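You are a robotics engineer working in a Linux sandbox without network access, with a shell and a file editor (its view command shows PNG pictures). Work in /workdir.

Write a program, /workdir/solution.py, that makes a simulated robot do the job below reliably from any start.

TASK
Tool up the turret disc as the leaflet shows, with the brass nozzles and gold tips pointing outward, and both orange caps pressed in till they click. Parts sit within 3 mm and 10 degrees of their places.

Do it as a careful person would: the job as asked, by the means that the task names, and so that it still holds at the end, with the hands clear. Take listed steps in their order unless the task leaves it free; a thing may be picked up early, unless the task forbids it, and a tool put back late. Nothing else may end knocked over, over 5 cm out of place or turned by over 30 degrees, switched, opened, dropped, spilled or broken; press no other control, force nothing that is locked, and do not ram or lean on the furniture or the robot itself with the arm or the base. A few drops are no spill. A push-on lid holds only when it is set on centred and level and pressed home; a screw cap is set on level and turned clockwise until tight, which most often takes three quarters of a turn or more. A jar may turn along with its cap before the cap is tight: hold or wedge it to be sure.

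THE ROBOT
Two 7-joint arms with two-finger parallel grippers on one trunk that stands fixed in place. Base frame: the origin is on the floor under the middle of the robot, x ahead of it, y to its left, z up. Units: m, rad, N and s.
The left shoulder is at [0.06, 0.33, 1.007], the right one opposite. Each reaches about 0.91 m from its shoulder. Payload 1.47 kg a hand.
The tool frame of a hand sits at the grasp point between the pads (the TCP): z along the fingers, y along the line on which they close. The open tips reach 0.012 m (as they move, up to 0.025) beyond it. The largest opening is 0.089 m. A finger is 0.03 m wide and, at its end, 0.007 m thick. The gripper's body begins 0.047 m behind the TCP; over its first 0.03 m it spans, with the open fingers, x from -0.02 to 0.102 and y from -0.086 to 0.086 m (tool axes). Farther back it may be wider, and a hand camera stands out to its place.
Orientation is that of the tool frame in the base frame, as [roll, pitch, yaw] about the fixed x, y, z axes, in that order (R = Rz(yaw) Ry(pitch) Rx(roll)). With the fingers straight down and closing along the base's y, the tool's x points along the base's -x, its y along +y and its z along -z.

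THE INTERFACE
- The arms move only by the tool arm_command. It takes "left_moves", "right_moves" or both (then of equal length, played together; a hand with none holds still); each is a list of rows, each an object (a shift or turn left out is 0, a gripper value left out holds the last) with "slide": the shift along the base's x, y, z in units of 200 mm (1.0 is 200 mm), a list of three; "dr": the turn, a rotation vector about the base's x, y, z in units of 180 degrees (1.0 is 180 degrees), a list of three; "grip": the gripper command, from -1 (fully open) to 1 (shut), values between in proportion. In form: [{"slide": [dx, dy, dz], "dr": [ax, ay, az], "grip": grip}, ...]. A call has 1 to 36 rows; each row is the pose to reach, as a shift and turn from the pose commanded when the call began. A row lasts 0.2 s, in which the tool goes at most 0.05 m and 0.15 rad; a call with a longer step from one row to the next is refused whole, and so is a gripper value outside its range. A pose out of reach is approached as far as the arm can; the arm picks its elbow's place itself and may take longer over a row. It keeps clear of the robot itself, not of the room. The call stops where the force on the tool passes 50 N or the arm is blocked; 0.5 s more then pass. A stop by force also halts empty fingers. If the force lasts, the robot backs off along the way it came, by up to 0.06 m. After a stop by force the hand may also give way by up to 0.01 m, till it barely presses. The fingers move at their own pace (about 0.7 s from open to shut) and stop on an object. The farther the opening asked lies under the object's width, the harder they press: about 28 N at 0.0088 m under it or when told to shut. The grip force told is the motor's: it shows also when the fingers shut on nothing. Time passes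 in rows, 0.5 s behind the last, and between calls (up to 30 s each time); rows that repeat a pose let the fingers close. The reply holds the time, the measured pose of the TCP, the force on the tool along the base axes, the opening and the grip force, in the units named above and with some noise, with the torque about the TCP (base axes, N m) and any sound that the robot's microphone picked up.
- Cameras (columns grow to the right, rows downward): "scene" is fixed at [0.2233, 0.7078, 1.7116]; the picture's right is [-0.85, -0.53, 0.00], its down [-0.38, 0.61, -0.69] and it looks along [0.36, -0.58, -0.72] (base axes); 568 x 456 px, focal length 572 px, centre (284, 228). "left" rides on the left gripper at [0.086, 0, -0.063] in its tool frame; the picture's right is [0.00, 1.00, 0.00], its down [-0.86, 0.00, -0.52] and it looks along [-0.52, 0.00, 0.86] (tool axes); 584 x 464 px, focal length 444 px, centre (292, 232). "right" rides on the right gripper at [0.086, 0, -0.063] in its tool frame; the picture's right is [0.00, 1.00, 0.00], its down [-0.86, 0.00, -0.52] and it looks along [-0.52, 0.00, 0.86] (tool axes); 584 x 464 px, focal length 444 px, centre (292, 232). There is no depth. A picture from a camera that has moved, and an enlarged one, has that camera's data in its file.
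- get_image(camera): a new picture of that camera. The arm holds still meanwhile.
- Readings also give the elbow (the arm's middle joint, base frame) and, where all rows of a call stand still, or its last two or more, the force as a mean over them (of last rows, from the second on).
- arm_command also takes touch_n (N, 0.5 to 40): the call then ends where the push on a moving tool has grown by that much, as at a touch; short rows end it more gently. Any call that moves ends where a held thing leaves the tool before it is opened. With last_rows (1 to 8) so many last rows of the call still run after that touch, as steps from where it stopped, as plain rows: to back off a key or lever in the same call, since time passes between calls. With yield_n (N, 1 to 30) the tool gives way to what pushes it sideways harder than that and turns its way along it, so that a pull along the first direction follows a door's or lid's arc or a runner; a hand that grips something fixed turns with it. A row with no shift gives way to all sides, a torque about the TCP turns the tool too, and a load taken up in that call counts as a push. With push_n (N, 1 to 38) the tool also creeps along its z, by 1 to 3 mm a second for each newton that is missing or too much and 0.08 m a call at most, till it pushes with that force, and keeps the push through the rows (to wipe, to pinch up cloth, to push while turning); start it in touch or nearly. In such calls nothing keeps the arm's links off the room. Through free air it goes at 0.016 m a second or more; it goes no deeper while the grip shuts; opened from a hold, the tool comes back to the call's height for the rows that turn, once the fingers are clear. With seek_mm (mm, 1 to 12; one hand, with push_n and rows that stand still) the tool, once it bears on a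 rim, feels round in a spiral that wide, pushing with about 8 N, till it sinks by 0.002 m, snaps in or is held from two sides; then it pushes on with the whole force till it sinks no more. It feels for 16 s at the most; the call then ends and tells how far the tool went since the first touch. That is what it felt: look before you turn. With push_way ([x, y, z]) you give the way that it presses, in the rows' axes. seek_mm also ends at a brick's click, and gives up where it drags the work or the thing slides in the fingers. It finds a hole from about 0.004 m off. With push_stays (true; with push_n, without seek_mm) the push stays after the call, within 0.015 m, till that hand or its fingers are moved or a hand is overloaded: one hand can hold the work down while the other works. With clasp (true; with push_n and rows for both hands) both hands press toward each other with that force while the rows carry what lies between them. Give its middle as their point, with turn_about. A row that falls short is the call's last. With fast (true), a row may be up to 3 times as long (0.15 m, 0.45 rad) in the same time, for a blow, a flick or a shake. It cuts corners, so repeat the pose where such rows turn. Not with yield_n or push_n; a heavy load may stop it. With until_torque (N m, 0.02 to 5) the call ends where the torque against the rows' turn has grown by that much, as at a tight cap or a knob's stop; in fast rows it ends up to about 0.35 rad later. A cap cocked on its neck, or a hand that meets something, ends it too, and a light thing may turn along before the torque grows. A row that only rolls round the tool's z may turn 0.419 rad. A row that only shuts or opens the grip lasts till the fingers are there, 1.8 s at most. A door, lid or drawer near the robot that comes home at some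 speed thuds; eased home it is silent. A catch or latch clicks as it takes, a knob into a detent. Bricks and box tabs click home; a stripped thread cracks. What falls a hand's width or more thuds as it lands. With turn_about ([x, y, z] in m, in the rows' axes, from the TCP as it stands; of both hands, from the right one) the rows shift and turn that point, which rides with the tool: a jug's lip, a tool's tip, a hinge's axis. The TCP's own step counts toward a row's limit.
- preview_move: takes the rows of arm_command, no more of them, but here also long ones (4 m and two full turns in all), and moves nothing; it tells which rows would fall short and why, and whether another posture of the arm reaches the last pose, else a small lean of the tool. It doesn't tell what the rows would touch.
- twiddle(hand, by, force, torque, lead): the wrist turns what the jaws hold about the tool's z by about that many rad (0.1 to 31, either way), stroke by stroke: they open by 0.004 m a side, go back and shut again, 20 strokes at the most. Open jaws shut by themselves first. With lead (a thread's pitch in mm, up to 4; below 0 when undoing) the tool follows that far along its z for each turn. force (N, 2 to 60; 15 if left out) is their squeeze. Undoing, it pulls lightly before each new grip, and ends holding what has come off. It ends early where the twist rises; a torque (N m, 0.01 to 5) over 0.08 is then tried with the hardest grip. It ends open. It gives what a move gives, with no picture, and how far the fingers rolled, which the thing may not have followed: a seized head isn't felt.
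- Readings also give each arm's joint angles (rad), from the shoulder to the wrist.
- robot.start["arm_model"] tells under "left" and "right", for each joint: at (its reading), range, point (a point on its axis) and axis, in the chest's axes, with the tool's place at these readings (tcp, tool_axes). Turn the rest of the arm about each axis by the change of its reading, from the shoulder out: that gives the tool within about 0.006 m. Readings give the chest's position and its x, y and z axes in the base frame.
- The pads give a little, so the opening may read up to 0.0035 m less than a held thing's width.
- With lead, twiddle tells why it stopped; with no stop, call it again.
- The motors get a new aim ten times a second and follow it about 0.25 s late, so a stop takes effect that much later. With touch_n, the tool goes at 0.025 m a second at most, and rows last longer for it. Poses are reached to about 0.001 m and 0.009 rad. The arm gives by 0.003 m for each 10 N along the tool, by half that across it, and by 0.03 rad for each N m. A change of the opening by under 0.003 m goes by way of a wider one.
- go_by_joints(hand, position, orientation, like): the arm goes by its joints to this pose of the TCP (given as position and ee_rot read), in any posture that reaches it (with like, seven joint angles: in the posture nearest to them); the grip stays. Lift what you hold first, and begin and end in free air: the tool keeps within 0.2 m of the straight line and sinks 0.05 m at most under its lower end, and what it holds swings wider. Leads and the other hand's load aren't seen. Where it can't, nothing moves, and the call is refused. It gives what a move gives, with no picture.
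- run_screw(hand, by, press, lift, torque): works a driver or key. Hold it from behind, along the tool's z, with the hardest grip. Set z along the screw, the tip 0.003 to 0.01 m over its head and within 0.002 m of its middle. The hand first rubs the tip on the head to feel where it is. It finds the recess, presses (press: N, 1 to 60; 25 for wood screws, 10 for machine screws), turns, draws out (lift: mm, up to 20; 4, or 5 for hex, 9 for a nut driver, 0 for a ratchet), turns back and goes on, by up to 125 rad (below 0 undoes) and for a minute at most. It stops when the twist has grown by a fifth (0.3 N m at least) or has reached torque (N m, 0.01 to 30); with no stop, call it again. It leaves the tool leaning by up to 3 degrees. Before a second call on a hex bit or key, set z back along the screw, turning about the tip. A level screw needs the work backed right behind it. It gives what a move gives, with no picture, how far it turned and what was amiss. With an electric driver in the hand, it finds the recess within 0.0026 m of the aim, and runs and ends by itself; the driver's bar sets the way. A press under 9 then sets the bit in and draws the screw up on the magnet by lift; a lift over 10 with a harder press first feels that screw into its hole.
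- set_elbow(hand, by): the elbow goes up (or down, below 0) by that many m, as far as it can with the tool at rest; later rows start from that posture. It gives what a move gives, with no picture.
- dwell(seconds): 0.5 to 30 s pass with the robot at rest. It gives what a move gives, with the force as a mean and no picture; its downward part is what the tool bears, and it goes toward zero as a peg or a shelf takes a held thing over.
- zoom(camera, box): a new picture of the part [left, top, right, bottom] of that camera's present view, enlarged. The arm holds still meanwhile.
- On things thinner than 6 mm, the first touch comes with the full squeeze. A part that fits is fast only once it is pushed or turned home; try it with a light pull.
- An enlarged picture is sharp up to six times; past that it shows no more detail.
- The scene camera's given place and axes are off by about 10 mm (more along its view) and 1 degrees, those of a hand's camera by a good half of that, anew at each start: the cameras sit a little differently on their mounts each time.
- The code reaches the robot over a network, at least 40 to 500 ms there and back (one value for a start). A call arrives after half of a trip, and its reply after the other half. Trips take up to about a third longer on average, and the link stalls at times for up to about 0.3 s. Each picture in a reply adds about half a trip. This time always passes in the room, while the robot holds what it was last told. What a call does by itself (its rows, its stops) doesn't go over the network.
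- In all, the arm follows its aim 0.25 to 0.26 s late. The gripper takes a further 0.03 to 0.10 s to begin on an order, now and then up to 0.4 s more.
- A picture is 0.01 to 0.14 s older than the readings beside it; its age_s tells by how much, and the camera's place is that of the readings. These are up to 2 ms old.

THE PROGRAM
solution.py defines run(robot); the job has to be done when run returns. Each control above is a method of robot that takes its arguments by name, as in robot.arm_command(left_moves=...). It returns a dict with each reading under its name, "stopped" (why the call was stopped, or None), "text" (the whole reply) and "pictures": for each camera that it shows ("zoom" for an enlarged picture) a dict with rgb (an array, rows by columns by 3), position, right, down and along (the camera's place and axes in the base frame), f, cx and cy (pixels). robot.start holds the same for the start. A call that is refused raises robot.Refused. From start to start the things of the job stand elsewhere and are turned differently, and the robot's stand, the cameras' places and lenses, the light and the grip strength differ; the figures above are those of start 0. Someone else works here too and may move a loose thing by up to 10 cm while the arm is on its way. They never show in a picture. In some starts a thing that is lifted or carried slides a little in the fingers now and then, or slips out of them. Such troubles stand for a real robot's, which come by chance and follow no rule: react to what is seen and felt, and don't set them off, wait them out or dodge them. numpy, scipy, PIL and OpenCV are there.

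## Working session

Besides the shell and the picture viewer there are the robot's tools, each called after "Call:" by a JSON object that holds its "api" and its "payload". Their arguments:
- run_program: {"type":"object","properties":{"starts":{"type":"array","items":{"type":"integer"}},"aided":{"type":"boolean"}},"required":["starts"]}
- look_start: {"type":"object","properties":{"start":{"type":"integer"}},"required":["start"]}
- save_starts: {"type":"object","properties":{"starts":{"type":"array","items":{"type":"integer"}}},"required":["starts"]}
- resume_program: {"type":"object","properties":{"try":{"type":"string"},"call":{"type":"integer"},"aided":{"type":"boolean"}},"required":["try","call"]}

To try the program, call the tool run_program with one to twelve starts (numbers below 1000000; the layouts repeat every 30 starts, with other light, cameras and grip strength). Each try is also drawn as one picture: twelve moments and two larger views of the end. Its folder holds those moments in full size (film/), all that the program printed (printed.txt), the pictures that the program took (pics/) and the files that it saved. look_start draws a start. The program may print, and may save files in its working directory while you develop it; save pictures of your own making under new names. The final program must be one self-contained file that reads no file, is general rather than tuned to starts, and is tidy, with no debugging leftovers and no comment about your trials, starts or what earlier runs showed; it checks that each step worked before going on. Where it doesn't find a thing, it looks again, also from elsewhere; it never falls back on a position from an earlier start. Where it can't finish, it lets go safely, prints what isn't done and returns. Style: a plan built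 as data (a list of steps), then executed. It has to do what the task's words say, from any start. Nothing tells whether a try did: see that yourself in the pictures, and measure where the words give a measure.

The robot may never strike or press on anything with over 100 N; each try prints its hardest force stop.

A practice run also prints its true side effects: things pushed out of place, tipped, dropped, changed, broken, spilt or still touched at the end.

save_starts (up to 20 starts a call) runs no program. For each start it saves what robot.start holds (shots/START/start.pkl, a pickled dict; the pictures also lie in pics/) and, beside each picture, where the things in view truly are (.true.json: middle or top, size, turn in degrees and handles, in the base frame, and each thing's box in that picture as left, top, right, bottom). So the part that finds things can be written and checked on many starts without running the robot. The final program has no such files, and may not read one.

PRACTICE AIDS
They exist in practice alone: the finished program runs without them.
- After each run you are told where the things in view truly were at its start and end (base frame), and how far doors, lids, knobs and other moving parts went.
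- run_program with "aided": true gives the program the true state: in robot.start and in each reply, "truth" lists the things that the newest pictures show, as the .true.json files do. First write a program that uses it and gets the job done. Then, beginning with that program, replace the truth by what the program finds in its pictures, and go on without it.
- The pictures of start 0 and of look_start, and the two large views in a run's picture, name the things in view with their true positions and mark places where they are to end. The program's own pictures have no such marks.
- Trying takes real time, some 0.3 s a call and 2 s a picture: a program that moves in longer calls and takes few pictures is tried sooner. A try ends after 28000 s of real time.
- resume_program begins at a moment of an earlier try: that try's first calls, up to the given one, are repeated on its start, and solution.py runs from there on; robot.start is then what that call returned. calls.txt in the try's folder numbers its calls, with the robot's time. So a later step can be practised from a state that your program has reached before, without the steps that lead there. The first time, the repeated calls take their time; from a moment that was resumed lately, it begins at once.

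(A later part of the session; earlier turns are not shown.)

View /workdir/runs/021_start6/film.png

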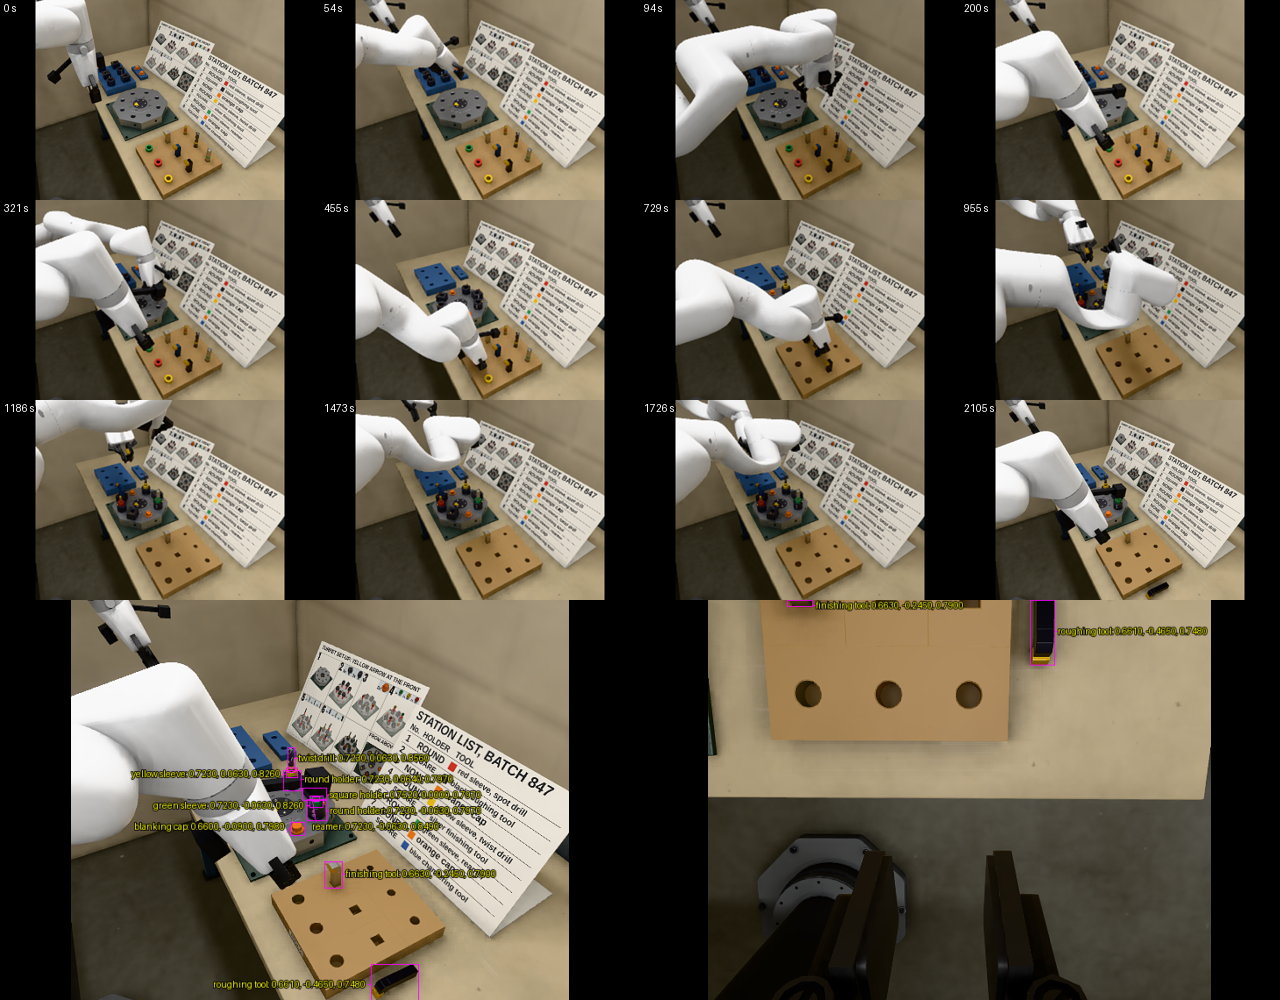

